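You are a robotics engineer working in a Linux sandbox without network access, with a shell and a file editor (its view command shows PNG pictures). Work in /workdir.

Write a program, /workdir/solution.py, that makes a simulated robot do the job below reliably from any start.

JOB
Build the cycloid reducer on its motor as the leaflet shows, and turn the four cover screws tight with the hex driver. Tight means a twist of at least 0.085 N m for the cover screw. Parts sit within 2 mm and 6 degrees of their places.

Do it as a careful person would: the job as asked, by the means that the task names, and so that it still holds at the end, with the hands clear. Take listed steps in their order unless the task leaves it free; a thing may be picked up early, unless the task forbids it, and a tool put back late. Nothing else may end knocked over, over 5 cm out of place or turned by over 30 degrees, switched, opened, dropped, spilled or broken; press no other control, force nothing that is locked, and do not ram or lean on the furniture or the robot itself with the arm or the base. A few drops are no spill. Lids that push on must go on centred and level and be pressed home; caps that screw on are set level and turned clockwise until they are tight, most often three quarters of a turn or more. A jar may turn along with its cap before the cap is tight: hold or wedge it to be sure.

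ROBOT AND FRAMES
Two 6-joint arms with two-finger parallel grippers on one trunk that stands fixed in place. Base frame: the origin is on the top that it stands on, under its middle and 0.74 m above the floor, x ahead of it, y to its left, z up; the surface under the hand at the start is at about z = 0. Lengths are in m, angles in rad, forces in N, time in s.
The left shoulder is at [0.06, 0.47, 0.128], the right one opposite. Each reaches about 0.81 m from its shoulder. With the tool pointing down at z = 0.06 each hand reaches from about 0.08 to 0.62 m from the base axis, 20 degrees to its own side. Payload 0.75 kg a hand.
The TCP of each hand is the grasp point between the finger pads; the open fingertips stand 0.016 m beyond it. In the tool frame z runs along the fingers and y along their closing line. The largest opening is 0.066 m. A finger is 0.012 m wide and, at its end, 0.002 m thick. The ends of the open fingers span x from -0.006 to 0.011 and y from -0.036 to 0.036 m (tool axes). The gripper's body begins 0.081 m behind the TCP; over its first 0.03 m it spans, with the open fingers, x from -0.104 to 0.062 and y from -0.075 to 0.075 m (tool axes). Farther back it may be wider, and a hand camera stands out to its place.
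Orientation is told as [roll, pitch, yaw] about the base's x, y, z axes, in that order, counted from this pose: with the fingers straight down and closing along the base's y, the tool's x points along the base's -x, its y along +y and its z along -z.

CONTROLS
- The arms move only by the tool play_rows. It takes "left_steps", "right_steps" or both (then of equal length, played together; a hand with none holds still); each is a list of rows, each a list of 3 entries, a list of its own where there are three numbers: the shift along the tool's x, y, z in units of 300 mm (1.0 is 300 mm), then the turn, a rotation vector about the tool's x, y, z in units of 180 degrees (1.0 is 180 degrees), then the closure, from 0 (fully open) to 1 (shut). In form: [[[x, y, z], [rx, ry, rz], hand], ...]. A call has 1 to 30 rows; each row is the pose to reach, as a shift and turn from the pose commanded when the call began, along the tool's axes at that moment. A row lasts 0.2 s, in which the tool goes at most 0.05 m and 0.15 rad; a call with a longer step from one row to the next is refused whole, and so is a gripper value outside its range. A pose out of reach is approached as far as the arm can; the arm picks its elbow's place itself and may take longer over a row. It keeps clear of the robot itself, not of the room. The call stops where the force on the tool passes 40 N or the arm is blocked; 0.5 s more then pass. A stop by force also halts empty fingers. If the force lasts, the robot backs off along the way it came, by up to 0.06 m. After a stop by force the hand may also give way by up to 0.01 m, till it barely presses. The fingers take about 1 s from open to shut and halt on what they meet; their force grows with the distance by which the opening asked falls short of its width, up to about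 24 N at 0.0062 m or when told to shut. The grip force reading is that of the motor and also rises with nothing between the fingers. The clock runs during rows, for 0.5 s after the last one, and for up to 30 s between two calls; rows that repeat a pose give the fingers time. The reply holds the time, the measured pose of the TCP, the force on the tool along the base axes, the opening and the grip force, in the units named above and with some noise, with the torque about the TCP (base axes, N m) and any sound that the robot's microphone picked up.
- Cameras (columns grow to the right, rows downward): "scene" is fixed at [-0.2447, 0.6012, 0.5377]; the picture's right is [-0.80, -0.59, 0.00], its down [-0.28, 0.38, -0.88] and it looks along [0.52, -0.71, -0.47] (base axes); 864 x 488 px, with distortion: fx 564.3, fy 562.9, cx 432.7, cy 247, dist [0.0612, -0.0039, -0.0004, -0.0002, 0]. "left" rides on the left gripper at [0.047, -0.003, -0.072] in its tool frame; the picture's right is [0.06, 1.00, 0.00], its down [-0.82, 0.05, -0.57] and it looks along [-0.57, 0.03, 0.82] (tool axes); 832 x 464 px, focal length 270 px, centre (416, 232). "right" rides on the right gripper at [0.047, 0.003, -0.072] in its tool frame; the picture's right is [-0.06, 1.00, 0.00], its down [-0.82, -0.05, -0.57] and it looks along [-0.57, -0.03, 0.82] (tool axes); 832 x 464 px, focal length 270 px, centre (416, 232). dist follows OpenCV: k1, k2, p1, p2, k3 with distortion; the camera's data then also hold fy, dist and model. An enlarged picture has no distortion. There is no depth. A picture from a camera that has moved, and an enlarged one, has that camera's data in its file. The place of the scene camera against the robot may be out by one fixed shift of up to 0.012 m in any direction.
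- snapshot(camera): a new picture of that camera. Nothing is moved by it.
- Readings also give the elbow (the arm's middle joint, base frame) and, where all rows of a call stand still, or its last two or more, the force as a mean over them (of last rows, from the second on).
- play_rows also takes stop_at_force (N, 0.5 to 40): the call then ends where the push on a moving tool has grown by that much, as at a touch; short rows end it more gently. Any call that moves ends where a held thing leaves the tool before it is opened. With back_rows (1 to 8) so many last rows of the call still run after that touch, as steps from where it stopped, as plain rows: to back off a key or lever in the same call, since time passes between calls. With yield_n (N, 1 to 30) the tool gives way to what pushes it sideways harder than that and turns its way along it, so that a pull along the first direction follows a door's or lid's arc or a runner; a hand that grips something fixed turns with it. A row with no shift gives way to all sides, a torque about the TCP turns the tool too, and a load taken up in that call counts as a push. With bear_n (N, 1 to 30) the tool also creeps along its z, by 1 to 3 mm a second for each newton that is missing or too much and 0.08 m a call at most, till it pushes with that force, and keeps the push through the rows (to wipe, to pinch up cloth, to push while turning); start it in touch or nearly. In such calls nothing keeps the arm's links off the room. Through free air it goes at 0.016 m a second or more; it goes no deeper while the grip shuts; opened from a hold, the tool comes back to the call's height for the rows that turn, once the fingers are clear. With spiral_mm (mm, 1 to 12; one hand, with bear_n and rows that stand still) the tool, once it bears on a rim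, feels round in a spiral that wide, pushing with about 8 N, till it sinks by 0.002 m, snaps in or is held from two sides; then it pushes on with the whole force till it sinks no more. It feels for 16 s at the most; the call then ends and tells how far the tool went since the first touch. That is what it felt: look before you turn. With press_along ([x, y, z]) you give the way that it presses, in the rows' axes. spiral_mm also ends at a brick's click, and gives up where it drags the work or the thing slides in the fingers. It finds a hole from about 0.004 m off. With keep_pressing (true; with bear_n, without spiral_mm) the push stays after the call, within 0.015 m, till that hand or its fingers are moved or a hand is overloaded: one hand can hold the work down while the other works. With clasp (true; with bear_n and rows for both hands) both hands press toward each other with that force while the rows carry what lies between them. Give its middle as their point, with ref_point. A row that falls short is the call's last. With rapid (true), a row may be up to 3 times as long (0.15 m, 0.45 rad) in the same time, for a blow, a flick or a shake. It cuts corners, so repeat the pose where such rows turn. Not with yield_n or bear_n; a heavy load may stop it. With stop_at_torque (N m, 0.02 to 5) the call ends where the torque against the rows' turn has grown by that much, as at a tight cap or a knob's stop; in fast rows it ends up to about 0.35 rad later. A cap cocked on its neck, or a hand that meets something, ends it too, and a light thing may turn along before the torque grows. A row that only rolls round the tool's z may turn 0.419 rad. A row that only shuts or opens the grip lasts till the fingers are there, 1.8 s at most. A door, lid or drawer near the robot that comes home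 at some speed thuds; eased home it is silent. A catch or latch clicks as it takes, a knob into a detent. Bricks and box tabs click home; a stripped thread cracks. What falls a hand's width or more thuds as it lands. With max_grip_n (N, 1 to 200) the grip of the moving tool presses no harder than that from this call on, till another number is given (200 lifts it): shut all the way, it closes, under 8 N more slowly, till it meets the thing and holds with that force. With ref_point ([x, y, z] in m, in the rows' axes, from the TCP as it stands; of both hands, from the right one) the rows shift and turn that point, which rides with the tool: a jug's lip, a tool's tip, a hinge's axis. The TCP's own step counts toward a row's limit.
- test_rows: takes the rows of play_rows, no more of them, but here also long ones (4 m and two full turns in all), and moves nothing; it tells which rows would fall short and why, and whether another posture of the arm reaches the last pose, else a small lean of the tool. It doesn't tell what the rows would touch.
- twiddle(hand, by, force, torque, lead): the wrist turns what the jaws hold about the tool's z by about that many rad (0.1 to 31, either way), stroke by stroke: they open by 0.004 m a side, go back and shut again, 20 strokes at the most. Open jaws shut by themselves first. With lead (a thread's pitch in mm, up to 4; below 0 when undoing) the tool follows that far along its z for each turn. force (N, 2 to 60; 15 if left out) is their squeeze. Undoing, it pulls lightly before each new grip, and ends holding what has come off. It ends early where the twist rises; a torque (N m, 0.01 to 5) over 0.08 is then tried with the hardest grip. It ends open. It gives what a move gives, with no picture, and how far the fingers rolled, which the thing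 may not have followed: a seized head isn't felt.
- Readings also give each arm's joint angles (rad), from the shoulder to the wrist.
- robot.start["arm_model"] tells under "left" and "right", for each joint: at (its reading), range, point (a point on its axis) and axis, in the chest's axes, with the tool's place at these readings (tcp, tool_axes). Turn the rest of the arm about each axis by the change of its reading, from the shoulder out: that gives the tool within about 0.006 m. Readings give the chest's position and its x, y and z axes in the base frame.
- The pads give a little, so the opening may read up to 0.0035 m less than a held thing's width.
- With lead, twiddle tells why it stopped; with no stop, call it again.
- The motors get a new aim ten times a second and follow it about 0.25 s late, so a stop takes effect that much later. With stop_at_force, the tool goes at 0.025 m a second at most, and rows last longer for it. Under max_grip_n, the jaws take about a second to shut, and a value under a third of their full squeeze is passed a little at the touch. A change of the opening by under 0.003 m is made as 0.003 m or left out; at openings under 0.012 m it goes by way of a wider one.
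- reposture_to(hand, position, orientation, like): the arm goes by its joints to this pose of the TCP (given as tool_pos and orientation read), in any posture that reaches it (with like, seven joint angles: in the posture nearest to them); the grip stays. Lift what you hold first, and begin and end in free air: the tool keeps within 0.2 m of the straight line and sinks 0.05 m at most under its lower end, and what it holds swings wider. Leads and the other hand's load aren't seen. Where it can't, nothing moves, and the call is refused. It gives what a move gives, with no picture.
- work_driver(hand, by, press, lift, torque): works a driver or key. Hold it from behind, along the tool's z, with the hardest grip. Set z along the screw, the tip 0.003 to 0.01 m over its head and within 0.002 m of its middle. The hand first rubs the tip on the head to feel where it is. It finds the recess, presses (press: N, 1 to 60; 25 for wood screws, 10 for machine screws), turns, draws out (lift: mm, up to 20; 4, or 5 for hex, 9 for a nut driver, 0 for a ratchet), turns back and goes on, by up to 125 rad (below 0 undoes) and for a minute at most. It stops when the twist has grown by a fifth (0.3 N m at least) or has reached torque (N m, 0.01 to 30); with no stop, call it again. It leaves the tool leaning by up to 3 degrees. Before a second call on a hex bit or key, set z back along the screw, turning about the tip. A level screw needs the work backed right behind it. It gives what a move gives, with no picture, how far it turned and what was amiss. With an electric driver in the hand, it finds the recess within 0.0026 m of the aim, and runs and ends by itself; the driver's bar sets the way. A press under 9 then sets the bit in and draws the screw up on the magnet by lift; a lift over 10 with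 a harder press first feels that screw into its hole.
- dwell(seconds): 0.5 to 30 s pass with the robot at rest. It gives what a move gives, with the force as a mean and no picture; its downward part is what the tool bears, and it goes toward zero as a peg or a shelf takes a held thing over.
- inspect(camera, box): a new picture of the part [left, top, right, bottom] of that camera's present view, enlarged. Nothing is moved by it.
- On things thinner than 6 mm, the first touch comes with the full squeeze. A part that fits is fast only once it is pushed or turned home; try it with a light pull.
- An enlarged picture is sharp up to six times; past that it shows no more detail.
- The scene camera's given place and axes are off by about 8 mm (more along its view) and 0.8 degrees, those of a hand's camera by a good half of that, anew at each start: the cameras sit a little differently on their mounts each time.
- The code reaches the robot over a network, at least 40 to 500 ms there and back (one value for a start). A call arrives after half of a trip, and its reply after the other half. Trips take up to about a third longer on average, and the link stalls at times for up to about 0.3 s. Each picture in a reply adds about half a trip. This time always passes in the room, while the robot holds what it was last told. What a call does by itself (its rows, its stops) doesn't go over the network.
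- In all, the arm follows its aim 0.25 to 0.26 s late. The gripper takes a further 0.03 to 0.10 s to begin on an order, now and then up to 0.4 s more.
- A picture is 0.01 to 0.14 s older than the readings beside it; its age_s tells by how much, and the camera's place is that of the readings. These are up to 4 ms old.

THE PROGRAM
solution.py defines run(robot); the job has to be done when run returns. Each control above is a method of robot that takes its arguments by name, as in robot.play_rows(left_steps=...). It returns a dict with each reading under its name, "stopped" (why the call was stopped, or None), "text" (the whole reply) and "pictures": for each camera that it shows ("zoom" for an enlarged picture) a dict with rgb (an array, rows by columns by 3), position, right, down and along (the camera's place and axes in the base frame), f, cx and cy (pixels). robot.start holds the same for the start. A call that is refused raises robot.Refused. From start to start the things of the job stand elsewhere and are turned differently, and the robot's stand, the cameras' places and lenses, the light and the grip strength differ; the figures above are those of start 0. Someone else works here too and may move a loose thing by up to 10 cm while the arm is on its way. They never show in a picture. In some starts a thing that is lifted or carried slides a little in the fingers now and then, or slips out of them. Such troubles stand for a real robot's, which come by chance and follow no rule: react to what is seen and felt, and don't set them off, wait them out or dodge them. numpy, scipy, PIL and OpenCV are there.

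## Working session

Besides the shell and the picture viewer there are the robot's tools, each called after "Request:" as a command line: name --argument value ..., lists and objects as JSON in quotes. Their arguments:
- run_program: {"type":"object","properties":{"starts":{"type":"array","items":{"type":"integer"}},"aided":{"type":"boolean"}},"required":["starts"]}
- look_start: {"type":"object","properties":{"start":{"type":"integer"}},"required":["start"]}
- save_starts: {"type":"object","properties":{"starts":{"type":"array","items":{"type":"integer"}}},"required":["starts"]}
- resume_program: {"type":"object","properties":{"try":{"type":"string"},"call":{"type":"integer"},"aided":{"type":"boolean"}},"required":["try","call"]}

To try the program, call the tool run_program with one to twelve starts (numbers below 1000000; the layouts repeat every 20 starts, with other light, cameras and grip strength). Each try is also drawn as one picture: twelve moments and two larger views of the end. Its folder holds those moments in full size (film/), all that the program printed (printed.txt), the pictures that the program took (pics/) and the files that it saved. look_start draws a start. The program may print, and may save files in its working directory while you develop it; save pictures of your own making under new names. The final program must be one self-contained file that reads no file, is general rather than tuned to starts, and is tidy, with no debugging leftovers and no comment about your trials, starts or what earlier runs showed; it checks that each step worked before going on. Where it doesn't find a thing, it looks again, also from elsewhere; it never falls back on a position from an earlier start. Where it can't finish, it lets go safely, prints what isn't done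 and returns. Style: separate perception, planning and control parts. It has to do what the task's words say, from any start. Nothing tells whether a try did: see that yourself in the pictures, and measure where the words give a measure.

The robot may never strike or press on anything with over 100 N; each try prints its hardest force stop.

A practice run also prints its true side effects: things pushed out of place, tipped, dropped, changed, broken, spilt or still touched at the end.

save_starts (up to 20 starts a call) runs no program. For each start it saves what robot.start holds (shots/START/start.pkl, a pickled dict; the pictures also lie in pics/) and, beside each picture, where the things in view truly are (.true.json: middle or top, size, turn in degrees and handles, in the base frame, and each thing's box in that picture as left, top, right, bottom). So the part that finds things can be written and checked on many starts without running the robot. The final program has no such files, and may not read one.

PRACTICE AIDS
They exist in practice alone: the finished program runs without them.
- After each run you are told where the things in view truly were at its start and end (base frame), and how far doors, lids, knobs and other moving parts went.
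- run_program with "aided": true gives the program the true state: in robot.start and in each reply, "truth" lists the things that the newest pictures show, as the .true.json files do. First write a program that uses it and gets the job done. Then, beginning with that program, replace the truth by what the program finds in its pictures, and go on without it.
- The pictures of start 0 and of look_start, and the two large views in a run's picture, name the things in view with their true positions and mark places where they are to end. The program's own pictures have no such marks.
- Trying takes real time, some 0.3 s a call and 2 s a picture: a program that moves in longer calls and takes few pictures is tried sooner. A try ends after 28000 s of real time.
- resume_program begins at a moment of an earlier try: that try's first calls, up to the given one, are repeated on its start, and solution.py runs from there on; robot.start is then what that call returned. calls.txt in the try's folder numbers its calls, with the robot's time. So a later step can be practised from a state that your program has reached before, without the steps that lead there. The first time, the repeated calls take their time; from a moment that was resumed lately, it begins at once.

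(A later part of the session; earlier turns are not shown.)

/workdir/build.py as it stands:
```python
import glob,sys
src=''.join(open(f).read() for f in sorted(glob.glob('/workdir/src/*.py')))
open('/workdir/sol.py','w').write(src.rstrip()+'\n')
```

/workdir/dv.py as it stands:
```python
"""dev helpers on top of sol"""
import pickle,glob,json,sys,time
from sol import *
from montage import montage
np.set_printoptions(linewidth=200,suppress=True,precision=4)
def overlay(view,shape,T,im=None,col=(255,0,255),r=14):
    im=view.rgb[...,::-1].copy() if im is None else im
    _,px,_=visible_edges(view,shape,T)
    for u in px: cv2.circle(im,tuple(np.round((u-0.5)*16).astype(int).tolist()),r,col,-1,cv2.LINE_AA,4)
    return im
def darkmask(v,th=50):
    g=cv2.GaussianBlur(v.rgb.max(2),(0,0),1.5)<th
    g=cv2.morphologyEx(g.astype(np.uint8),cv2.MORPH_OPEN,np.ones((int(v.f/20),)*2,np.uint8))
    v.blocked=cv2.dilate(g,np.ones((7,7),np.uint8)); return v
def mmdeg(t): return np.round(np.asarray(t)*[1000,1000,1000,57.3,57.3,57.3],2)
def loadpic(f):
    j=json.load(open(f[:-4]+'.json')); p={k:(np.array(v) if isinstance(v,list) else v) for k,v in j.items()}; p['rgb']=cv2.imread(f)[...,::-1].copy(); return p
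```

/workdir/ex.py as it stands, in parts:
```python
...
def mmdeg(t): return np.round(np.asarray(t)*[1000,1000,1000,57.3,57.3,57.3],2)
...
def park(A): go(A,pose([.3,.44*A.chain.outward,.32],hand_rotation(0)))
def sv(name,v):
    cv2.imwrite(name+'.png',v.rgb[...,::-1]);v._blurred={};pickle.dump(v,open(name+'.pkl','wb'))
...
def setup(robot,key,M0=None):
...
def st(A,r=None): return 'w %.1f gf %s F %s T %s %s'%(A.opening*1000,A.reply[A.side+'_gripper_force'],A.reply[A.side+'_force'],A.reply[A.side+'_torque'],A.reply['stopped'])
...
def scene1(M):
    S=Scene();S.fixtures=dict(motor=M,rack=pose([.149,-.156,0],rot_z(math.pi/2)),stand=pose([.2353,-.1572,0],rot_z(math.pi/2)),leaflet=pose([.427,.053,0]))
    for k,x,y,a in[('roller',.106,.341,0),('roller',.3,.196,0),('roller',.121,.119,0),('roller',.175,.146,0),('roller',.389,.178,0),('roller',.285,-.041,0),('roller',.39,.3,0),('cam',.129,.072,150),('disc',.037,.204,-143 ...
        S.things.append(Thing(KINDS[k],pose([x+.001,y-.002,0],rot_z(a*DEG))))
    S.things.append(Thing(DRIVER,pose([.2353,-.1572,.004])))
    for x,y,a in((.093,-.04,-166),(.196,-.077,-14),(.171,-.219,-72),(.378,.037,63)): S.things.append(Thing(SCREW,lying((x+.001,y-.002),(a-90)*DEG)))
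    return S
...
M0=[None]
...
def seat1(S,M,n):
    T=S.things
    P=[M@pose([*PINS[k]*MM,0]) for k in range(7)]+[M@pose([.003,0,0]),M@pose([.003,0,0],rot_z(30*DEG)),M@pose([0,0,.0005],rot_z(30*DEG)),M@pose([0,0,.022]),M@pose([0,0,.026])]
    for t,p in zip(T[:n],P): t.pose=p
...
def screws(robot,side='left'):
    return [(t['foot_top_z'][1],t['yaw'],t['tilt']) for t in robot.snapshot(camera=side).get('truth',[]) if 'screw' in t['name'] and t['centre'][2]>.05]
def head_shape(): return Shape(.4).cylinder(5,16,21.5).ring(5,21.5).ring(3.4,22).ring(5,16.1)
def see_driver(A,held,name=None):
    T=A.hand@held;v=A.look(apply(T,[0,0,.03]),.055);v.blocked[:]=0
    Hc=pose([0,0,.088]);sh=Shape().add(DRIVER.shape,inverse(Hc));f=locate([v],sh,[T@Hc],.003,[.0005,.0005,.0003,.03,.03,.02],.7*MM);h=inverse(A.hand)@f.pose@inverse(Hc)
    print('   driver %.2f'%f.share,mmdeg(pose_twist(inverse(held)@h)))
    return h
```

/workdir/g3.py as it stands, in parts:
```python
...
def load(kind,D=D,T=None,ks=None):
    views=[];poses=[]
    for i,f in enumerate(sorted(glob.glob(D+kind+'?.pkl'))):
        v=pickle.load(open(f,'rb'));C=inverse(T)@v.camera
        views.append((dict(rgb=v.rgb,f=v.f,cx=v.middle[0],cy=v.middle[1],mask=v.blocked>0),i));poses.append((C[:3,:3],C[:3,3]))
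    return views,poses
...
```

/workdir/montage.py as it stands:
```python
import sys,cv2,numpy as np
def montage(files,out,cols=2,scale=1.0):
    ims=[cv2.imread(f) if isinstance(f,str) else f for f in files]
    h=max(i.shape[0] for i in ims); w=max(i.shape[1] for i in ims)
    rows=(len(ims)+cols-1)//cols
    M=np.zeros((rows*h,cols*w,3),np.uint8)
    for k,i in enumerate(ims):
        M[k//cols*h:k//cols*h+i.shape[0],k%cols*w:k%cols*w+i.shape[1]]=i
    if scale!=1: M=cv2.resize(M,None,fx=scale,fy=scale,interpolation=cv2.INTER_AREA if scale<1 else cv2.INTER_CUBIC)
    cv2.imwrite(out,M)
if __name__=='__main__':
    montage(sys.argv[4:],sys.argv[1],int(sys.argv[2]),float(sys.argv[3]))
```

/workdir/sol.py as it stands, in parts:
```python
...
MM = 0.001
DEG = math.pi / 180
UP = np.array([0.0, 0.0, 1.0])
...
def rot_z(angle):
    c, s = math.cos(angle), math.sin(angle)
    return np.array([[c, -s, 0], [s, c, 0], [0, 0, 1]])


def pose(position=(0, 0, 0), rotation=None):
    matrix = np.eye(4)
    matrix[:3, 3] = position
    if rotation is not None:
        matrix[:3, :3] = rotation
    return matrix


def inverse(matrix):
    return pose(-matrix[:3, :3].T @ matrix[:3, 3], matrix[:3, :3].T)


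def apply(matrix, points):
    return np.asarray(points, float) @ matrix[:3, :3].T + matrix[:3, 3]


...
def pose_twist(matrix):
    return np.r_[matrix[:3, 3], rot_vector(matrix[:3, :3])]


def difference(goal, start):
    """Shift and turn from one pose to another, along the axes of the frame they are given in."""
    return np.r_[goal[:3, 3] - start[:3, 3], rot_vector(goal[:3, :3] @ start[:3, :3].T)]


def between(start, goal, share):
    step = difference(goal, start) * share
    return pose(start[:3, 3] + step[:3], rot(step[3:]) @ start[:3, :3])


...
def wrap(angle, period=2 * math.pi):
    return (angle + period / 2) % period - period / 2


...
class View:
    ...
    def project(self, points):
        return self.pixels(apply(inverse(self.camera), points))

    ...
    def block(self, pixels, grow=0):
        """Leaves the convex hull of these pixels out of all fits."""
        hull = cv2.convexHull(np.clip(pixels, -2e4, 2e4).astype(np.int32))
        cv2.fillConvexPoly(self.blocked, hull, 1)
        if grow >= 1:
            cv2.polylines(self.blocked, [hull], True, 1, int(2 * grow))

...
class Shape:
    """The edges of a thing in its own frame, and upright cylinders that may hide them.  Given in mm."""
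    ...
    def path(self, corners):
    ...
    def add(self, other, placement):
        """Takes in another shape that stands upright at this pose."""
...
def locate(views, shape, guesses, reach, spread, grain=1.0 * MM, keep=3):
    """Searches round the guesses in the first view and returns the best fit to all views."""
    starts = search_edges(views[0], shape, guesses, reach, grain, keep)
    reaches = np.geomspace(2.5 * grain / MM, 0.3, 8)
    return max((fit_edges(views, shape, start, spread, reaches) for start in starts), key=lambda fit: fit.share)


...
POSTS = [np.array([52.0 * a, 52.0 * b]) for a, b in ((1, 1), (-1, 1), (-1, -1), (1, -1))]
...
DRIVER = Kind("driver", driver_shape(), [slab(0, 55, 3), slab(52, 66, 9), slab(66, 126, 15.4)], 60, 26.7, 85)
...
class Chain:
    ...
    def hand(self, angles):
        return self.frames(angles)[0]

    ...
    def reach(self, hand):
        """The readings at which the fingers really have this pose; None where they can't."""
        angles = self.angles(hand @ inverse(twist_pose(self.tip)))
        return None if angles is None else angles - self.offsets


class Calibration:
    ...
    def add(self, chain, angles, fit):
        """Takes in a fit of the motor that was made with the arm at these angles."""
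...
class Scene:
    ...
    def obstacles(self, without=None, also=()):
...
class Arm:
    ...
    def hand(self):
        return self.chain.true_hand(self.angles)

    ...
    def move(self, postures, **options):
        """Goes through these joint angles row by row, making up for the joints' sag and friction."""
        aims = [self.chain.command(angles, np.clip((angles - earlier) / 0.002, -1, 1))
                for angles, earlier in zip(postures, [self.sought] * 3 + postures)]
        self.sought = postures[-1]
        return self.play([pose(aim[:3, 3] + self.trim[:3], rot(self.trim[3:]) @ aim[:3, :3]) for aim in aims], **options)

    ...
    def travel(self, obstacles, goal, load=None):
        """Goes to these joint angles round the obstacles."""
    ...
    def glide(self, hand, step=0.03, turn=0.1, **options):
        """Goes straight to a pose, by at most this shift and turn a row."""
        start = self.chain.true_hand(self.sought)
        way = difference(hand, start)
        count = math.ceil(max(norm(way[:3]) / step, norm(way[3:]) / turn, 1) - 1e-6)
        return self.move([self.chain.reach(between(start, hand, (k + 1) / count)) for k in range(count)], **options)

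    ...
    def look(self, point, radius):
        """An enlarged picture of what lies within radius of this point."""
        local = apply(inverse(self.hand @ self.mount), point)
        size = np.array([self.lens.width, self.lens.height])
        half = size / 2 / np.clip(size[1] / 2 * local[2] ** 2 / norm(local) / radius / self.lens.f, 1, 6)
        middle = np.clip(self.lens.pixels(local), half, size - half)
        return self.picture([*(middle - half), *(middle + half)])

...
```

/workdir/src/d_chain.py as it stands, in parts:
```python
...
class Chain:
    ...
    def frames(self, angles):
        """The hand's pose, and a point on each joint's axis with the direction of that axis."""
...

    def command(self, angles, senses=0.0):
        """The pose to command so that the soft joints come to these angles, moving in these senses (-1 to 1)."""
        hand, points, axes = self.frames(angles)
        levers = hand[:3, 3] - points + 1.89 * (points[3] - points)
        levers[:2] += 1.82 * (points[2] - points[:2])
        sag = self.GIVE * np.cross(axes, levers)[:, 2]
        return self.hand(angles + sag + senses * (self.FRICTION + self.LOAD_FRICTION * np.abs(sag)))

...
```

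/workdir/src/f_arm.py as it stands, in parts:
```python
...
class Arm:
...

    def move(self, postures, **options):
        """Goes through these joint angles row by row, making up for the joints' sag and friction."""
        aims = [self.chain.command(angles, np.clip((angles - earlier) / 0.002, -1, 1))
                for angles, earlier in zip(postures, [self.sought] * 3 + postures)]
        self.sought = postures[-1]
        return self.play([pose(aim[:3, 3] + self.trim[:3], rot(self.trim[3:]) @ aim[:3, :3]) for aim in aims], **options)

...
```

View /workdir/start0/pics/000_scene.png

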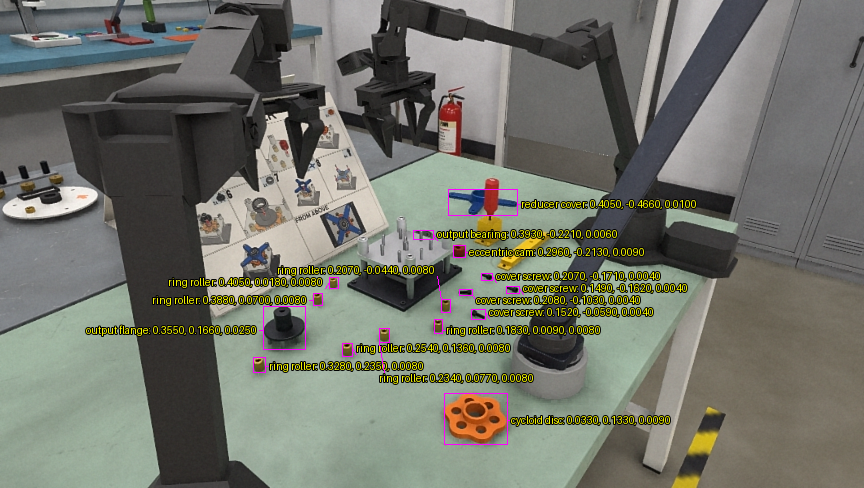

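```bash
cd /workdir && cat > solution.py <<'EOF'
import sys
sys.path.insert(0,'/workdir')
from ex import *
from dv import overlay
def run(robot):
    L,R,M=setup(robot,1,(.27,.07));S=scene1(M);M0[0]=M;T=S.things;seat1(S,M,12)
    park(L);A=R;A.closure=1;held,_=pickle.load(open('/workdir/v/heldd.pkl','rb'));t=T[12];O=S.obstacles(t)
    held=see_driver(A,held);nom=held
    P=M@pose([*POSTS[2]*MM,.023]);top=P[:3,3]+.022*UP
    H=lambda y,z,h=None:pose(top+z*UP,rot_z(y))@inverse(held if h is None else h)
    q=lambda *a:A.chain.reach(H(*a))
    y1=40*DEG;y0=y1+69*DEG
    err=lambda y,h=None:mmdeg(difference(A.hand@(held if h is None else h),pose(top,rot_z(y))))
    A.travel(O,q(y0,.02),apply(held,DRIVER.points));A.glide(H(y0,.005),.004)
    Hc=pose([0,0,.088]);sh=Shape().add(DRIVER.shape,inverse(Hc));log=[];stops=0
    for k in range(50):
        e0=err(y0)
        D=A.hand@held;v=A.look(apply(D,[0,0,.025]),.05);v.blocked[:]=0
        f=locate([v],sh,[D@Hc],.003,[.0005,.0005,.0003,.03,.03,.02],.7*MM);h=inverse(A.hand)@f.pose@inverse(Hc)
        v.block(v.project(apply(f.pose@inverse(Hc),[[3*math.cos(a)*MM,3*math.sin(a)*MM,z] for a in range(7) for z in(0,.05)])),2)
        g=locate([v],head_shape(),[pose(top-.022*UP)],.003,[.002,.002,.0001,.002,.002,.001],.3*MM)
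        tr=screws(robot,'right')
        print('%d hover'%k,e0[:3],'drv %.2f'%f.share,mmdeg(pose_twist(inverse(nom)@h))[[0,1,2,4,5]],'head %.2f'%g.share,mmdeg(difference(g.pose,P))[:3],tr)
        if k%6==0: cv2.imwrite('h%d.png'%k,overlay(v,head_shape(),g.pose,overlay(v,sh,f.pose)));sv('v%d'%k,v)
        A.trim[:2]-=.3*np.clip(e0[:2]*MM,-.002,.002)
        if f.share>.6: held=h
        if g.share>.6: top[:2]+=.5*(g.pose[:2,3]-top[:2])
        A.sought=A.angles;A.glide(H(y0,.002),.002);e1=err(y0);A.trim[:2]-=.3*e1[:2]*MM
        A.glide(H(y0,-.006),.002);e2=err(y0)
        ys=np.r_[y0-np.arange(1,5)*3*DEG,np.linspace(y0-12*DEG,y1,11)[1:]]
        r=A.move([q(y,-.006,between(held,nom,min(1,max(0,i-4)/8))) for i,y in enumerate(ys)]+[q(y1,-.006,nom)]*0,stop_at_torque=.1);e3=err(y1,nom)
        print('   pre',e1[:3],'down',e2[:3],'end',e3[[0,1,2,5]],st(A))
        inn=e3[2]<-1.4
        if inn: top[2]-=MM/6;held=nom
        if not r:
            stops+=1;print(A.reply['text'][:300],screws(robot,'right'));return
        A.move([q(y1+2*DEG,z) for z in(-.002,.002,.006,.009)]+[q(y,.009) for y in np.linspace(y1,y0,10)[1:]]+[q(y0,.007),q(y0,.005)])
EOF
echo ok
```

```text
ok
```

Request:
resume_program --try "030_start1" --call 461 --aided true

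```text
start 1: the program ran to its end; ended at 1037 s after 308 calls; force stops 0; side effects: cy driver is still touched; picture: runs/035_start1/film.png
truly, at the start (base frame, m): ring roller middle [0.106, 0.341, 0.008], turned -65.0 degrees; ring roller middle [0.3, 0.196, 0.008], turned 143.0 degrees; ring roller middle [0.121, 0.119, 0.008], turned 72.0 degrees; ring roller middle [0.175, 0.146, 0.008], turned -127.0 degrees; ring roller middle [0.389, 0.178, 0.008], turned 81.0 degrees; ring roller middle [0.285, -0.041, 0.008], turned -165.0 degrees; ring roller middle [0.39, 0.3, 0.008], turned 36.0 degrees; eccentric cam middle [0.129, 0.072, 0.009], turned 150.0 degrees; cycloid disc middle [0.037, 0.204, 0.009], turned -173.0 degrees; output flange middle [0.221, 0.356, 0.025], turned 56.0 degrees; output bearing middle [0.353, -0.18, 0.006], turned 85.0 degrees; reducer cover middle [0.37, -0.313, 0.01], turned -113.0 degrees; cover screw middle [0.093, -0.04, 0.004], turned -166.0 degrees; cover screw middle [0.196, -0.077, 0.004], turned -14.0 degrees; cover screw middle [0.171, -0.219, 0.004], turned -72.0 degrees; cover screw middle [0.378, 0.037, 0.004], turned 63.0 degrees
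truly, at the end (base frame, m): ring roller middle [0.27, 0.026, 0.068], turned -15.0 degrees; ring roller middle [0.227, 0.079, 0.068], turned -166.0 degrees; cycloid disc middle [0.27, 0.067, 0.069], turned -151.0 degrees; output flange middle [0.27, 0.07, 0.086], turned 28.0 degrees; output bearing middle [0.27, 0.07, 0.088], turned 112.0 degrees; reducer cover middle [0.269, 0.069, 0.096], turned -90.0 degrees; cover screw middle [0.093, -0.04, 0.004], turned -166.0 degrees; cover screw middle [0.196, -0.077, 0.004], turned -14.0 degrees; cover screw middle [0.171, -0.219, 0.004], turned -72.0 degrees; cover screw middle [0.218, 0.122, 0.091], turned 72.0 degrees; stubby hex driver middle [0.219, 0.12, 0.172], turned 20.0 degrees; leaflet middle [0.519, 0.064, 0.133], turned -91.0 degrees
]
   pre [ 0.09 -0.24  0.67] down [-0.9   1.2  -0.56] end [ 0.84  2.39 -0.73  0.07] w 25.8 gf 32.7 F [-2.4, -15.5, -1.4] T [0.21, 0.05, 0.07] None
41 hover [0.1  0.88 6.59] drv 0.79 [-2.32 -0.71  0.65  0.13  0.  ] head 0.44 [-0.62  0.13 -2.91] [(0.103, 153.0, 0)]
   pre [-0.25  0.28  0.46] down [-0.61  0.18 -0.07] end [ 0.94  2.08 -2.96 -0.01] w 25.8 gf 32.3 F [-1.0, -12.9, -4.1] T [0.4, -0.02, 0.11] None
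42 hover [-0.69  0.02  6.62] drv 0.76 [-2.6  -0.6   0.83  0.33  0.04] head 0.48 [-0.89  0.36 -2.97] [(0.103, 132.0, 0)]
   pre [-1.2  -1.24  0.59] down [-1.1   0.68  0.56] end [ 1.38  2.42 -3.02 -0.26] w 25.8 gf 32.6 F [-1.2, -14.3, -4.0] T [0.32, 0.06, 0.11] None
43 hover [0.78 0.55 6.39] drv 0.77 [-1.87 -0.36  0.75 -0.25  0.24] head 0.53 [-0.82  0.41 -3.35] [(0.103, 131.0, 0)]
   pre [0.38 0.99 2.65] down [-0.75  0.86  1.61] end [ 0.51  1.25 -2.64 -0.13] w 25.8 gf 33.3 F [-1.3, -14.4, -4.0] T [0.31, 0.02, 0.09] None
44 hover [ 0.32 -0.61  5.65] drv 0.73 [-1.97 -0.4   0.83 -0.2   0.11] head 0.53 [-1.    0.45 -3.51] [(0.103, 132.0, 0)]
   pre [-1.33  1.74  3.48] down [-1.47  1.51  1.53] end [ 0.2   1.12 -2.63 -0.02] w 25.8 gf 33.0 F [-1.6, -14.4, -2.1] T [0.24, 0.05, 0.11] None
45 hover [ 0.72 -1.12  6.61] drv 0.75 [-1.57 -0.24  0.89 -0.48  0.29] head 0.59 [-1.19  0.4  -3.24] [(0.103, 132.0, 0)]
   pre [0.37 0.21 2.28] down [0.16 0.64 1.83] end [-0.32  2.21  1.07  0.34] w 25.8 gf 33.0 F [-2.2, -13.7, -0.8] T [0.22, 0.11, 0.1] None
46 hover [1.02 0.26 7.73] drv 0.78 [-1.11 -0.36  0.85 -0.99  0.29] head 0.58 [-1.06  0.47 -3.58] [(0.103, 126.0, 0)]
   pre [0.04 0.5  1.84] down [0.01 0.49 1.8 ] end [-1.85  1.41  1.06  0.47] w 25.8 gf 32.9 F [-2.2, -14.8, -0.8] T [0.14, 0.06, 0.11] None
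47 hover [0.59 0.   8.04] drv 0.78 [-1.55 -0.38  1.02 -0.77  0.24] head 0.54 [-0.82  0.64 -3.58] [(0.103, 126.0, 0)]
   pre [ 0.29 -0.2   4.01] down [-0.38 -0.57  1.18] end [ 0.82  1.66  0.07 -0.02] w 25.8 gf 33.1 F [-1.5, -13.2, -1.2] T [0.22, 0.07, 0.08] None
48 hover [-0.6  -0.21  6.79] drv 0.78 [-2.43 -0.47  0.79 -0.09  0.17] head 0.48 [-1.06  0.63 -3.58] [(0.102, 100.0, 0)]
   pre [-0.82 -0.07  0.8 ] down [-0.71 -0.13  1.07] end [ 0.93  1.98 -0.04 -0.07] w 25.8 gf 32.6 F [-1.0, -11.5, -1.9] T [0.31, 0.01, 0.1] None
49 hover [0.11 0.12 7.59] drv 0.76 [-2.93 -0.52  0.95  0.2   0.11] head 0.57 [-1.19  0.41 -3.68] [(0.102, 79.0, 0)]
   pre [ 0.01 -0.36  0.95] down [-0.31 -0.23  0.79] end [ 1.28  2.16 -2.25 -0.12] w 25.8 gf 32.8 F [-1.7, -11.5, -4.0] T [0.46, -0.02, 0.13] None
```

```bash
cd /workdir && cut -c1-175 runs/035_start1/printed.txt | sed 's/w 25.8 gf //' | head -84
```

```text
   driver 0.71 [ 0.12  0.85 -0.1   0.54 -1.03 -0.13]
0 hover [0.29 0.07 3.23] drv 0.78 [-0.51  0.08  0.52  0.11  0.28] head 0.46 [-0.69  0.25 -0.12] [(0.105, -62.0, 0)]
   pre [ 0.41 -0.31  0.17] down [0.58 0.63 0.16] end [ 0.39  0.73 -1.33  0.26] 32.5 F [-2.6, -14.6, -1.1] T [0.17, 0.06, 0.08] None
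1 hover [ 1.06 -0.66  6.37] drv 0.77 [ 0.52 -0.08 -0.02 -0.5   0.25] head 0.55 [-0.95 -0.04 -0.23] [(0.105, -82.0, 0)]
   pre [0.37 1.34 3.05] down [-0.08 -0.14 -0.55] end [-1.81  1.07 -0.25  0.43] 32.6 F [-1.6, -3.9, 2.8] T [-0.19, 0.2, -0.04] None
2 hover [-0.92 -1.34  5.45] drv 0.77 [-1.37 -0.22  0.58  0.65  0.26] head 0.52 [-0.91 -0.04 -0.23] [(0.105, -82.0, 0)]
   pre [-0.25 -0.5   0.9 ] down [-1.09  0.5  -1.02] end [ 0.44  1.42 -3.84  0.01] 33.2 F [-1.2, -14.6, -3.9] T [0.28, 0.06, 0.09] None
3 hover [0.87 0.62 5.91] drv 0.76 [-1.06 -0.23  0.6   0.4   0.2 ] head 0.52 [-0.76  0.14 -0.39] [(0.105, -108.0, 0)]
   pre [-0.06  0.73  0.06] down [-0.35  0.34 -0.33] end [ 0.33  1.2  -3.66  0.14] 32.9 F [-2.3, -15.0, -3.1] T [0.3, -0.03, 0.1] None
4 hover [-0.5   0.36  4.99] drv 0.75 [-0.78 -0.28  0.53  0.17  0.15] head 0.52 [-0.61  0.27 -0.24] [(0.105, -108.0, 0)]
   pre [-0.43 -0.82  0.21] down [-0.89  0.43 -0.21] end [ 0.85  1.68 -1.16 -0.25] 33.0 F [-1.7, -13.7, -2.8] T [0.37, 0.04, 0.1] None
5 hover [-0.35 -0.25  4.98] drv 0.75 [-2.72 -0.44  0.9   1.44  0.13] head 0.48 [-0.87  0.15 -0.56] [(0.105, -119.0, 0)]
   pre [-0.44 -0.74 -0.24] down [-0.61  0.39  0.14] end [ 1.35  1.95 -0.19  0.38] 32.8 F [-1.9, -14.8, -0.9] T [0.11, 0.08, 0.09] None
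6 hover [0.26 0.29 6.16] drv 0.75 [-4.74 -0.73  0.99  2.9  -0.16] head 0.50 [-0.91  0.13 -0.45] [(0.105, -123.0, 0)]
   pre [0.27 1.32 0.63] down [-0.02  1.2   0.74] end [ 1.71  2.84 -1.18 -0.27] 32.9 F [-1.3, -11.4, -3.2] T [0.5, -0.06, 0.1] None
7 hover [0.53 0.71 5.63] drv 0.78 [-4.7  -0.7   1.01  2.83 -0.16] head 0.45 [-1.04  0.27 -0.56] [(0.105, -144.0, 0)]
   pre [-0.59 -0.1   0.66] down [-0.86  0.14  0.35] end [ 1.85  2.63 -3.5  -0.15] 33.3 F [-0.8, -12.2, -3.0] T [0.49, -0.04, 0.12] None
8 hover [-0.16  0.22  6.04] drv 0.78 [-0.74 -0.24  0.56  0.01  0.26] head 0.50 [-0.94  0.   -0.74] [(0.105, -168.0, 0)]
   pre [ 0.56 -0.2   0.51] down [0.36 0.06 0.48] end [-1.66  2.87  0.19  0.2 ] 33.2 F [-2.6, -13.5, -0.7] T [0.28, 0.04, 0.08] None
9 hover [ 0.13 -1.05  4.81] drv 0.75 [-1.99 -0.41  0.85  0.77  0.31] head 0.52 [-0.78  0.09 -0.4 ] [(0.105, -174.0, 0)]
   pre [-0.57 -0.53  0.04] down [-0.65 -0.43 -0.08] end [ 1.1   1.93 -1.02 -0.04] 32.8 F [-1.7, -11.8, -1.6] T [0.31, 0.05, 0.07] None
10 hover [ 0.38 -0.06  5.03] drv 0.76 [-2.7  -0.44  0.66  1.31  0.16] head 0.49 [-0.66  0.33 -0.73] [(0.105, 160.0, 0)]
   pre [ 0.14 -0.29 -0.03] down [-0.1   0.24 -0.23] end [ 0.82  1.43 -0.11  0.19] 33.5 F [-2.4, -15.0, 0.2] T [0.0, 0.13, 0.11] None
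11 hover [ 0.76 -0.3   5.39] drv 0.76 [-4.55 -0.68  1.06  2.57 -0.18] head 0.53 [-0.77 -0.13 -0.4 ] [(0.105, 158.0, 0)]
   pre [0.03 0.68 1.1 ] down [-0.17  1.13  0.87] end [ 1.14  2.19 -3.21 -0.31] 33.0 F [-2.0, -13.3, -3.4] T [0.46, -0.05, 0.09] None
12 hover [-0.27  0.66  7.81] drv 0.77 [-0.73 -0.45  0.23 -0.01  0.16] head 0.48 [-0.79 -0.04 -0.9 ] [(0.105, 132.0, 0)]
   pre [-0.08  0.07  1.54] down [-1.17  0.84 -0.71] end [-0.61  1.08 -3.56 -0.02] 33.3 F [-2.2, -14.8, -2.7] T [0.19, 0.09, 0.09] None
13 hover [-0.24  0.31  6.77] drv 0.79 [ 0.05 -0.61  0.26 -0.61  0.29] head 0.54 [-0.98  0.   -1.06] [(0.104, 76.0, 0)]
   pre [0.06 0.31 1.28] down [-0.81 -0.07 -3.34] end [-0.75  0.75 -3.49 -0.09] 33.1 F [-0.8, -15.5, -3.3] T [0.32, 0.04, 0.08] None
14 hover [-0.31 -0.25  6.05] drv 0.78 [ 0.94 -0.65  0.31 -1.3   0.3 ] head 0.52 [-0.69 -0.21 -1.02] [(0.104, 14.0, 0)]
   pre [-0.56  0.11  0.89] down [-0.21  0.57 -0.11] end [-1.06  0.72 -3.23  0.13] 33.0 F [-2.4, -15.0, -3.1] T [0.23, 0.05, 0.12] None
15 hover [ 0.03 -1.22  4.82] drv 0.75 [ 0.75 -0.75  0.26 -1.2   0.3 ] head 0.49 [-0.81  0.18 -1.4 ] [(0.104, 13.0, 0)]
   pre [ 0.05 -0.19  1.13] down [-0.46  0.7   0.22] end [-0.46  1.04 -3.36 -0.1 ] 32.9 F [-1.5, -14.6, -3.2] T [0.26, 0.03, 0.1] None
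16 hover [0.38 1.16 6.49] drv 0.78 [ 0.06 -0.78  0.18 -0.69  0.13] head 0.48 [-0.79 -0.15 -1.25] [(0.104, 12.0, 0)]
   pre [0.27 0.83 2.46] down [0.48 1.1  0.57] end [-0.45  1.3  -0.78  0.07] 32.7 F [-1.5, -14.1, -2.0] T [0.24, 0.06, 0.1] None
17 hover [-1.3  -0.12  5.96] drv 0.77 [-0.93 -0.79  0.57 -0.18  0.19] head 0.43 [-0.95  0.25 -1.14] [(0.104, -24.0, 0)]
   pre [-1.   -0.24  1.15] down [-1.07  0.06 -0.09] end [ 0.33  1.82 -3.31  0.07] 32.4 F [-2.0, -14.5, -3.2] T [0.25, 0.02, 0.1] None
18 hover [ 0.82 -0.44  4.44] drv 0.76 [-0.47 -0.73  0.26 -0.37  0.16] head 0.58 [-0.58  0.26 -1.29] [(0.104, -47.0, 0)]
   pre [-1.21  0.17  3.08] down [-0.81  0.48 -0.63] end [ 0.03  1.23 -3.24  0.07] 32.5 F [-1.4, -14.8, -3.1] T [0.28, 0.06, 0.12] None
19 hover [1.15 0.01 5.92] drv 0.76 [ 0.03 -0.55  0.3  -0.77  0.16] head 0.56 [-1.02  0.4  -1.68] [(0.104, -106.0, 0)]
   pre [-0.54  0.75  2.16] down [-0.83  0.48 -0.07] end [ 0.01  1.34 -0.66  0.31] 32.5 F [-3.2, -16.4, -3.3] T [0.03, 0.11, 0.08] None
20 hover [ 0.33 -0.24  4.95] drv 0.77 [-1.03 -0.65  0.57 -0.21  0.13] head 0.50 [-0.87  0.26 -1.79] [(0.104, -148.0, 0)]
   pre [-0.6  -0.11  1.17] down [-0.7   0.37  0.15] end [ 0.31  1.54 -3.28 -0.15] 32.8 F [-1.9, -15.4, -3.0] T [0.25, 0.07, 0.11] None
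21 hover [ 0.98 -0.65  5.49] drv 0.76 [-0.72 -0.7   0.23 -0.28  0.09] head 0.55 [-0.81  0.07 -1.63] [(0.104, -166.0, 0)]
   pre [0.43 0.12 2.38] down [-0.31  0.93 -0.02] end [-0.02  1.32 -0.48  0.13] 33.3 F [-1.4, -15.3, -1.1] T [0.13, 0.09, 0.11] None
22 hover [ 0.8  -0.3   5.39] drv 0.75 [-1.83 -0.66  0.64  0.29  0.2 ] head 0.54 [-0.84  0.01 -1.74] [(0.104, 158.0, 0)]
   pre [-0.57 -0.43  0.97] down [-0.76  0.    0.14] end [ 0.72  1.84 -0.97  0.09] 32.7 F [-3.6, -15.1, -2.8] T [0.2, 0.0, 0.05] None
23 hover [ 0.31 -0.22  4.76] drv 0.76 [-2.83 -0.68  0.81  0.93  0.15] head 0.48 [-0.9   0.12 -1.63] [(0.104, 136.0, 0)]
   pre [0.2  1.13 1.08] down [-0.08  1.51  1.06] end [0.21 1.83 0.32 0.37] 33.1 F [-1.5, -15.0, 0.2] T [0.07, 0.12, 0.11] None
24 hover [ 0.53 -0.8   7.29] drv 0.75 [-4.   -0.93  0.76  1.8  -0.03] head 0.52 [-0.8   0.1  -2.16] [(0.104, 135.0, 0)]
   pre [1.09 0.33 1.02] down [0.93 0.47 0.89] end [-1.59  1.52  0.45  0.15] 33.0 F [-2.0, -16.2, 0.5] T [-0.05, 0.16, 0.07] None
25 hover [-0.68 -0.17  5.43] drv 0.75 [-5.38 -1.22  0.83  2.82 -0.07] head 0.52 [-1.05  0.26 -1.96] [(0.104, 129.0, 0)]
   pre [-0.08  0.42  0.84] down [-0.31  0.88  0.52] end [ 1.94  2.86 -0.67 -0.26] 33.2 F [-0.6, -12.0, -1.8] T [0.44, -0.04, 0.1] None
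26 hover [ 0.09 -0.22  6.84] drv 0.77 [-5.06 -0.78  1.14  2.51 -0.03] head 0.56 [-1.1   0.5  -1.95] [(0.104, 132.0, 0)]
   pre [-0.66  0.28  1.  ] down [-0.79  0.66  0.9 ] end [ 2.32  2.64 -1.05 -0.67] 32.9 F [-0.1, -6.2, 0.1] T [0.27, 0.05, 0.03] None
27 hover [0.76 0.16 7.01] drv 0.76 [-4.87 -0.55  1.35  2.33  0.05] head 0.49 [-0.96  0.46 -1.95] [(0.104, 131.0, 0)]
   pre [-0.22 -0.58  0.26] down [-0.77  1.08  0.13] end [ 2.54  2.96 -1.27 -0.25] 33.2 F [-0.9, -11.4, -2.5] T [0.31, 0.0, 0.09] None
28 hover [0.9  0.06 5.96] drv 0.77 [-4.78 -0.51  1.18  2.26  0.16] head 0.54 [-0.94  0.3  -1.52] [(0.103, 107.0, 0)]
   pre [-0.16  0.53  0.89] down [-0.55  1.03  0.7 ] end [-0.04  2.89 -0.07 -0.19] 32.9 F [-1.4, -12.2, -1.2] T [0.38, 0.01, 0.06] None
29 hover [ 0.59 -0.15  7.5 ] drv 0.76 [-3.17 -0.69  0.42  1.28  0.08] head 0.50 [-1.15  0.43 -1.95] [(0.103, 107.0, 0)]
   pre [-0.78 -0.12  1.65] down [-1.07  0.85 -0.76] end [ 1.28  2.7  -1.46 -0.18] 32.6 F [-1.5, -13.5, -3.0] T [0.37, 0.02, 0.12] None
30 hover [1.17 0.81 7.34] drv 0.77 [-1.29 -0.7   0.38 -0.06  0.09] head 0.56 [-1.05  0.03 -2.22] [(0.103, 73.0, 0)]
   pre [ 0.38 -0.05  0.18] down [0.42 0.32 0.29] end [-0.88  0.34  0.01  0.2 ] 32.8 F [-1.4, -14.7, -0.8] T [0.12, 0.06, 0.08] None
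31 hover [-1.78 -0.73  6.5 ] drv 0.76 [-2.8  -0.76  0.84  0.79  0.14] head 0.58 [-0.96  0.11 -2.23] [(0.103, 62.0, 0)]
   pre [-1.19 -0.42  0.99] down [-0.9  -0.22 -0.43] end [ 0.77  2.32 -3.28 -0.41] 33.0 F [-0.7, -13.4, -4.4] T [0.43, 0.0, 0.09] None
32 hover [0.4  0.58 5.6 ] drv 0.79 [-0.51 -0.63  0.45 -0.7   0.16] head 0.59 [-0.74  0.18 -2.4 ] [(0.103, 13.0, 0)]
   pre [-1.31  0.42  1.3 ] down [-1.09  0.91 -0.44] end [ 0.12  1.47 -1.15  0.03] 33.1 F [-1.7, -14.7, -1.6] T [0.18, 0.08, 0.1] None
33 hover [0.63 0.32 7.19] drv 0.76 [-1.59 -0.64  0.9  -0.19  0.15] head 0.47 [-0.87  0.05 -2.07] [(0.103, -28.0, 0)]
   pre [-1.21 -0.29  0.29] down [-0.94 -0.18 -0.2 ] end [ 0.45  1.77 -3.57 -0.14] 32.8 F [-0.4, -11.9, -4.6] T [0.47, -0.01, 0.1] None
34 hover [ 0.09 -0.16  7.67] drv 0.78 [-0.93 -0.58  0.41 -0.47  0.1 ] head 0.54 [-0.83  0.06 -2.57] [(0.103, -48.0, 0)]
   pre [-0.33  0.09  2.6 ] down [-0.74  0.49 -0.73] end [ 0.06  1.27 -3.59 -0.37] 33.5 F [-2.1, -13.9, -3.2] T [0.3, 0.07, 0.11] None
35 hover [ 0.51 -0.35  4.34] drv 0.77 [ 0.12 -0.55  0.43 -1.25  0.24] head 0.54 [-0.91  0.03 -2.73] [(0.103, -106.0, 0)]
   pre [ 0.25 -0.45  1.26] down [-0.22  0.83 -0.07] end [-0.36  0.97 -3.54 -0.02] 32.5 F [-2.4, -15.3, -4.2] T [0.23, 0.06, 0.14] None
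36 hover [0.46 0.86 6.42] drv 0.77 [ 0.67 -0.51  0.41 -1.68  0.3 ] head 0.56 [-0.85 -0.03 -2.48] [(0.103, -107.0, 0)]
   pre [-0.19 -0.09  0.5 ] down [0.05 0.8  0.37] end [-0.51  1.09 -3.36  0.14] 33.3 F [-2.2, -15.6, -2.6] T [0.22, 0.12, 0.13] None
37 hover [0.27 0.28 7.39] drv 0.75 [ 0.83 -0.48  0.43 -1.81  0.22] head 0.53 [-0.94 -0.06 -2.64] [(0.103, -107.0, 0)]
   pre [-2.05  0.02  1.52] down [-0.85  0.55  0.29] end [-0.42  1.   -3.02  0.31] 33.3 F [-1.8, -14.9, -3.0] T [0.21, 0.09, 0.09] None
38 hover [ 0.8  -0.19  6.14] drv 0.75 [ 0.4  -0.5   0.42 -1.51  0.13] head 0.47 [-0.64  0.32 -3.12] [(0.103, -108.0, 0)]
   pre [0.37 0.38 1.68] down [-0.44  0.2   0.26] end [ 0.11  1.57 -0.42  0.08] 32.7 F [-1.3, -14.3, -1.2] T [0.21, 0.07, 0.1] None
39 hover [ 0.07 -0.12  6.95] drv 0.75 [-1.56 -0.71  0.84 -0.42  0.15] head 0.59 [-1.01  0.43 -3.02] [(0.103, -137.0, 0)]
   pre [-0.48 -0.26  0.61] down [-0.62 -0.31  0.37] end [ 0.83  2.19 -0.81 -0.06] 33.0 F [-1.8, -13.7, -0.9] T [0.3, 0.02, 0.14] None
40 hover [ 0.71 -0.18  5.99] drv 0.77 [-1.09 -0.76  0.22 -0.59  0.05] head 0.56 [-0.92  0.5  -3.01] [(0.103, -160.0, 0)]
   pre [ 0.09 -0.24  0.67] down [-0.9   1.2  -0.56] end [ 0.84  2.39 -0.73  0.07] 32.7 F [-2.4, -15.5, -1.4] T [0.21, 0.05, 0.07] None
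41 hover [0.1  0.88 6.59] drv 0.79 [-2.32 -0.71  0.65  0.13  0.  ] head 0.44 [-0.62  0.13 -2.91] [(0.103, 153.0, 0)]
```

```bash
cd /workdir && ls runs/035_start1 | head -40; python3 montage.py v/m.png 2 0.9 runs/035_start1/h0.png runs/035_start1/h18.png runs/035_start1/v42.png runs/035_start1/h42.png
```

```text
calls.txt
film
film.png
h0.png
h12.png
h18.png
h24.png
h30.png
h36.png
h42.png
h48.png
h6.png
pics
printed.txt
solution.py
v0.pkl
v0.png
v12.pkl
v12.png
v18.pkl
v18.png
v24.pkl
v24.png
v30.pkl
v30.png
v36.pkl
v36.png
v42.pkl
v42.png
v48.pkl
v48.png
v6.pkl
v6.png
```

View /workdir/v/m.png

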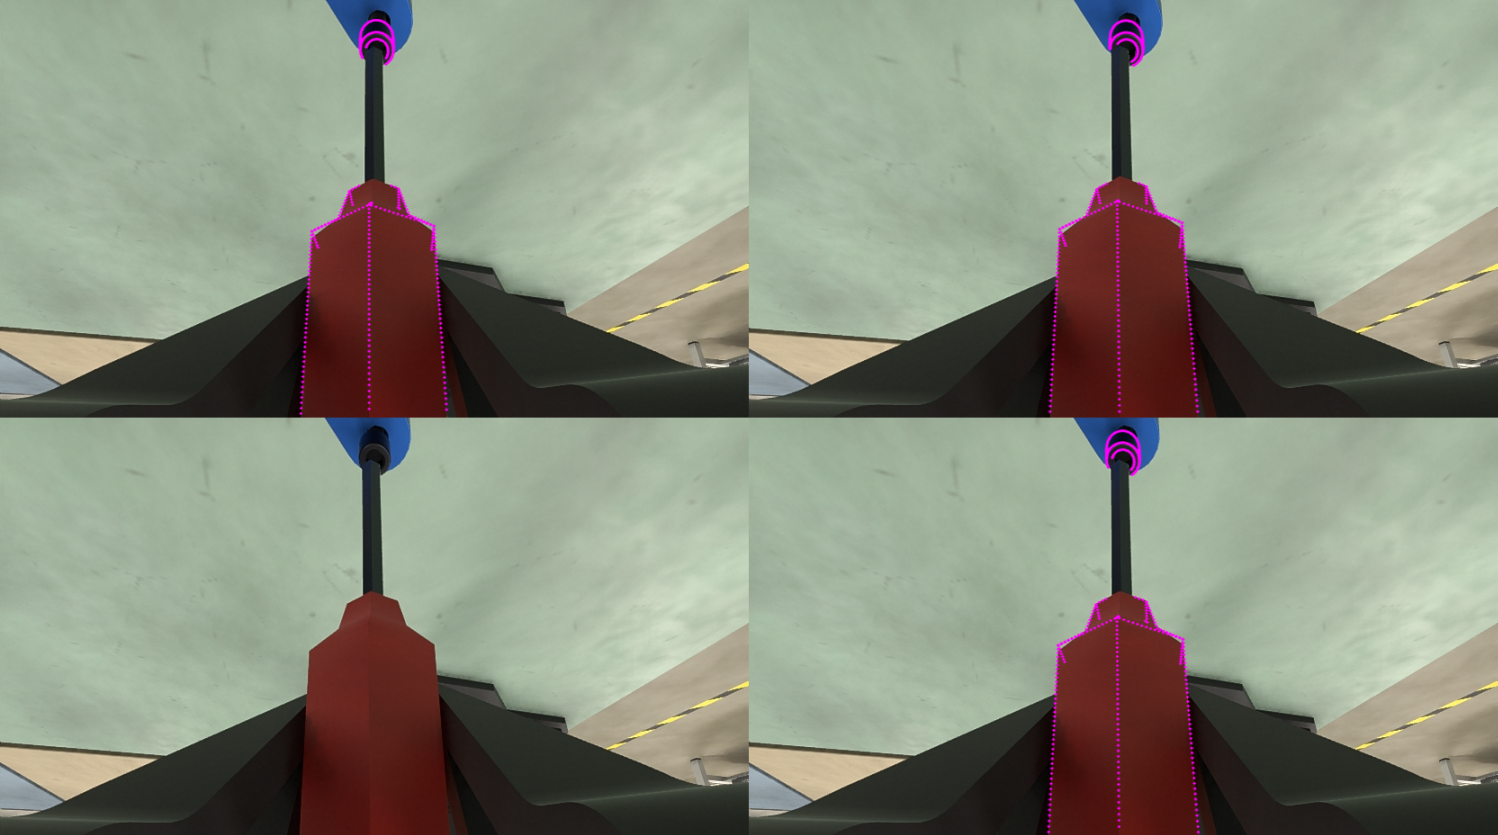

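```bash
cd /workdir && ls -l --time-style=full-iso runs/035_start1/h0.png runs/035_start1/h48.png | cut -c30-; head -3 runs/035_start1/calls.txt | cut -c1-200; sed -n '462,475p' runs/035_start1/calls.txt | cut -c1-160
python3 - <<'EOF'
import re
s=open('/workdir/src/d_chain.py').read()
s=s.replace('''    def command(self, angles, senses=0.0):
        """The pose to command so that the soft joints come to these angles, moving in these senses (-1 to 1)."""
        hand, points, axes = self.frames(angles)
        levers = hand[:3, 3] - points + 1.89 * (points[3] - points)
''','''    def command(self, angles, senses=0.0, press=0.0, point=(0, 0, 0)):
        """The pose to command so that the soft joints come to these angles, moving in these senses (-1 to 1),
        while this point of the hand presses straight down with a force (N)."""
        hand, points, axes = self.frames(angles)
        levers = hand[:3, 3] - points + 1.89 * (points[3] - points) - press / 2.3 * (apply(hand, point) - points)
''')
open('/workdir/src/d_chain.py','w').write(s)
s=open('/workdir/src/f_arm.py').read()
s=s.replace('''    def move(self, postures, **options):''','''    def move(self, postures, press=0.0, point=(0, 0, 0), **options):''')
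s=s.replace('''        aims = [self.chain.command(angles, np.clip((angles - earlier) / 0.002, -1, 1))
                for angles, earlier in zip(postures, [self.sought] * 3 + postures)]''','''        aims = [self.chain.command(angles, np.clip((angles - earlier) / 0.002, -1, 1), force, point)
                for angles, earlier, force in zip(postures, [self.sought] * 3 + postures, press * np.ones(len(postures)))]''')
open('/workdir/src/f_arm.py','w').write(s)
EOF
python3 build.py
cat > solution.py <<'EOF'
import sys
sys.path.insert(0,'/workdir')
from ex import *
from dv import overlay
def run(robot):
    L,R,M=setup(robot,1,(.27,.07));S=scene1(M);M0[0]=M;T=S.things;seat1(S,M,12)
    park(L);A=R;A.closure=1;held,_=pickle.load(open('/workdir/v/heldd.pkl','rb'));t=T[12];O=S.obstacles(t)
    held=see_driver(A,held);nom=held
    P=M@pose([*POSTS[2]*MM,.023]);top=P[:3,3]+.022*UP
    H=lambda y,z,h=None:pose(top+z*UP,rot_z(y))@inverse(held if h is None else h)
    q=lambda *a:A.chain.reach(H(*a))
    y1=42*DEG;y0=y1+64*DEG
    err=lambda y,h=None:np.round(mmdeg(difference(A.hand@(held if h is None else h),pose(top,rot_z(y)))),1)
    A.travel(O,q(y0,.02),apply(held,DRIVER.points));A.glide(H(y0,.005),.004)
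    Hc=pose([0,0,.088]);sh=Shape().add(DRIVER.shape,inverse(Hc));last=None
    for k in range(36):
        F=(10,6,14)[k//12]
        e0=err(y0)
        D=A.hand@held;v=A.look(apply(D,[0,0,.025]),.05);v.blocked[:]=0
        f=locate([v],sh,[D@Hc],.003,[.0005,.0005,.0003,.03,.03,.02],.7*MM);h=inverse(A.hand)@f.pose@inverse(Hc)
        v.block(v.project(apply(f.pose@inverse(Hc),[[3*math.cos(a)*MM,3*math.sin(a)*MM,z] for a in range(7) for z in(0,.05)])),2)
        g=locate([v],head_shape(),[pose(top-.022*UP)],.003,[.002,.002,.0001,.002,.002,.001],.3*MM)
        tr=screws(robot,'right')[0]
        print('%d F%d hov'%(k,F),e0[:3],'drv',np.round(mmdeg(pose_twist(inverse(nom)@h))[[0,1,2,4]],1),'head %.2f'%g.share,np.round(mmdeg(difference(g.pose,P))[:3],1),tr[0],'gain',last and wrap(last-tr[1],360),'phase',round((tr[1]-y0/DEG)%60));last=tr[1]+.01
        A.trim[:2]-=.3*np.clip(e0[:2]*MM,-.002,.002)
        if f.share>.6: held=h
        if g.share>.42: top[:2]+=.4*(g.pose[:2,3]-top[:2])
        tip=held[:3,3];A.sought=A.angles
        A.move([q(y0,z) for z in(.003,.001,-.001,-.002,-.002,-.002)],press=np.array([0,0,0,.3,.7,1])*F,point=tip);e2=err(y0);f2=A.reply['right_force'][2]
        A.move([q(y0+a*DEG,-.002) for a in(2,4,2,0,-2,-4,-6)],press=F,point=tip);e4=err(y0-6*DEG)
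        ys=np.linspace(y0-6*DEG,y1,9)[1:]
        r=A.move([q(y,-.002) for y in ys],press=F,point=tip,stop_at_torque=.1);e3=err(y1)
        print('    down',e2[:3],f2,'wig',e4[:3],'end',e3[[0,1,2,5]],A.reply['right_force'][2],A.reply['right_torque'][2])
        if e3[2]<-2: top[2]-=MM/6
        if not r:
            print(A.reply['text'][:300],screws(robot,'right'));return
        A.move([q(y1+2*DEG,z) for z in(-.002,-.002,.002,.006,.009,.009)]+[q(y,.009) for y in np.linspace(y1,y0,10)[1:]]+[q(y0,.007),q(y0,.005)],press=np.r_[F/2,np.zeros(16)],point=tip)
EOF
```

```text
23 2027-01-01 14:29:01.917013099 +0000 runs/035_start1/h0.png
50 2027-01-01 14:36:41.525032484 +0000 runs/035_start1/h48.png
1 0.9 s reposture_to
2 1.8 s reposture_to
3 2.7 s play_rows
462 529.9 s snapshot
463 530.0 s snapshot
464 531.1 s dwell
465 533.7 s reposture_to
466 533.7 s inspect
467 534.6 s reposture_to
468 537.1 s play_rows
469 538.5 s play_rows
470 538.5 s inspect
471 538.7 s snapshot
472 539.6 s play_rows
473 540.9 s play_rows
474 544.7 s play_rows
475 548.4 s play_rows
```

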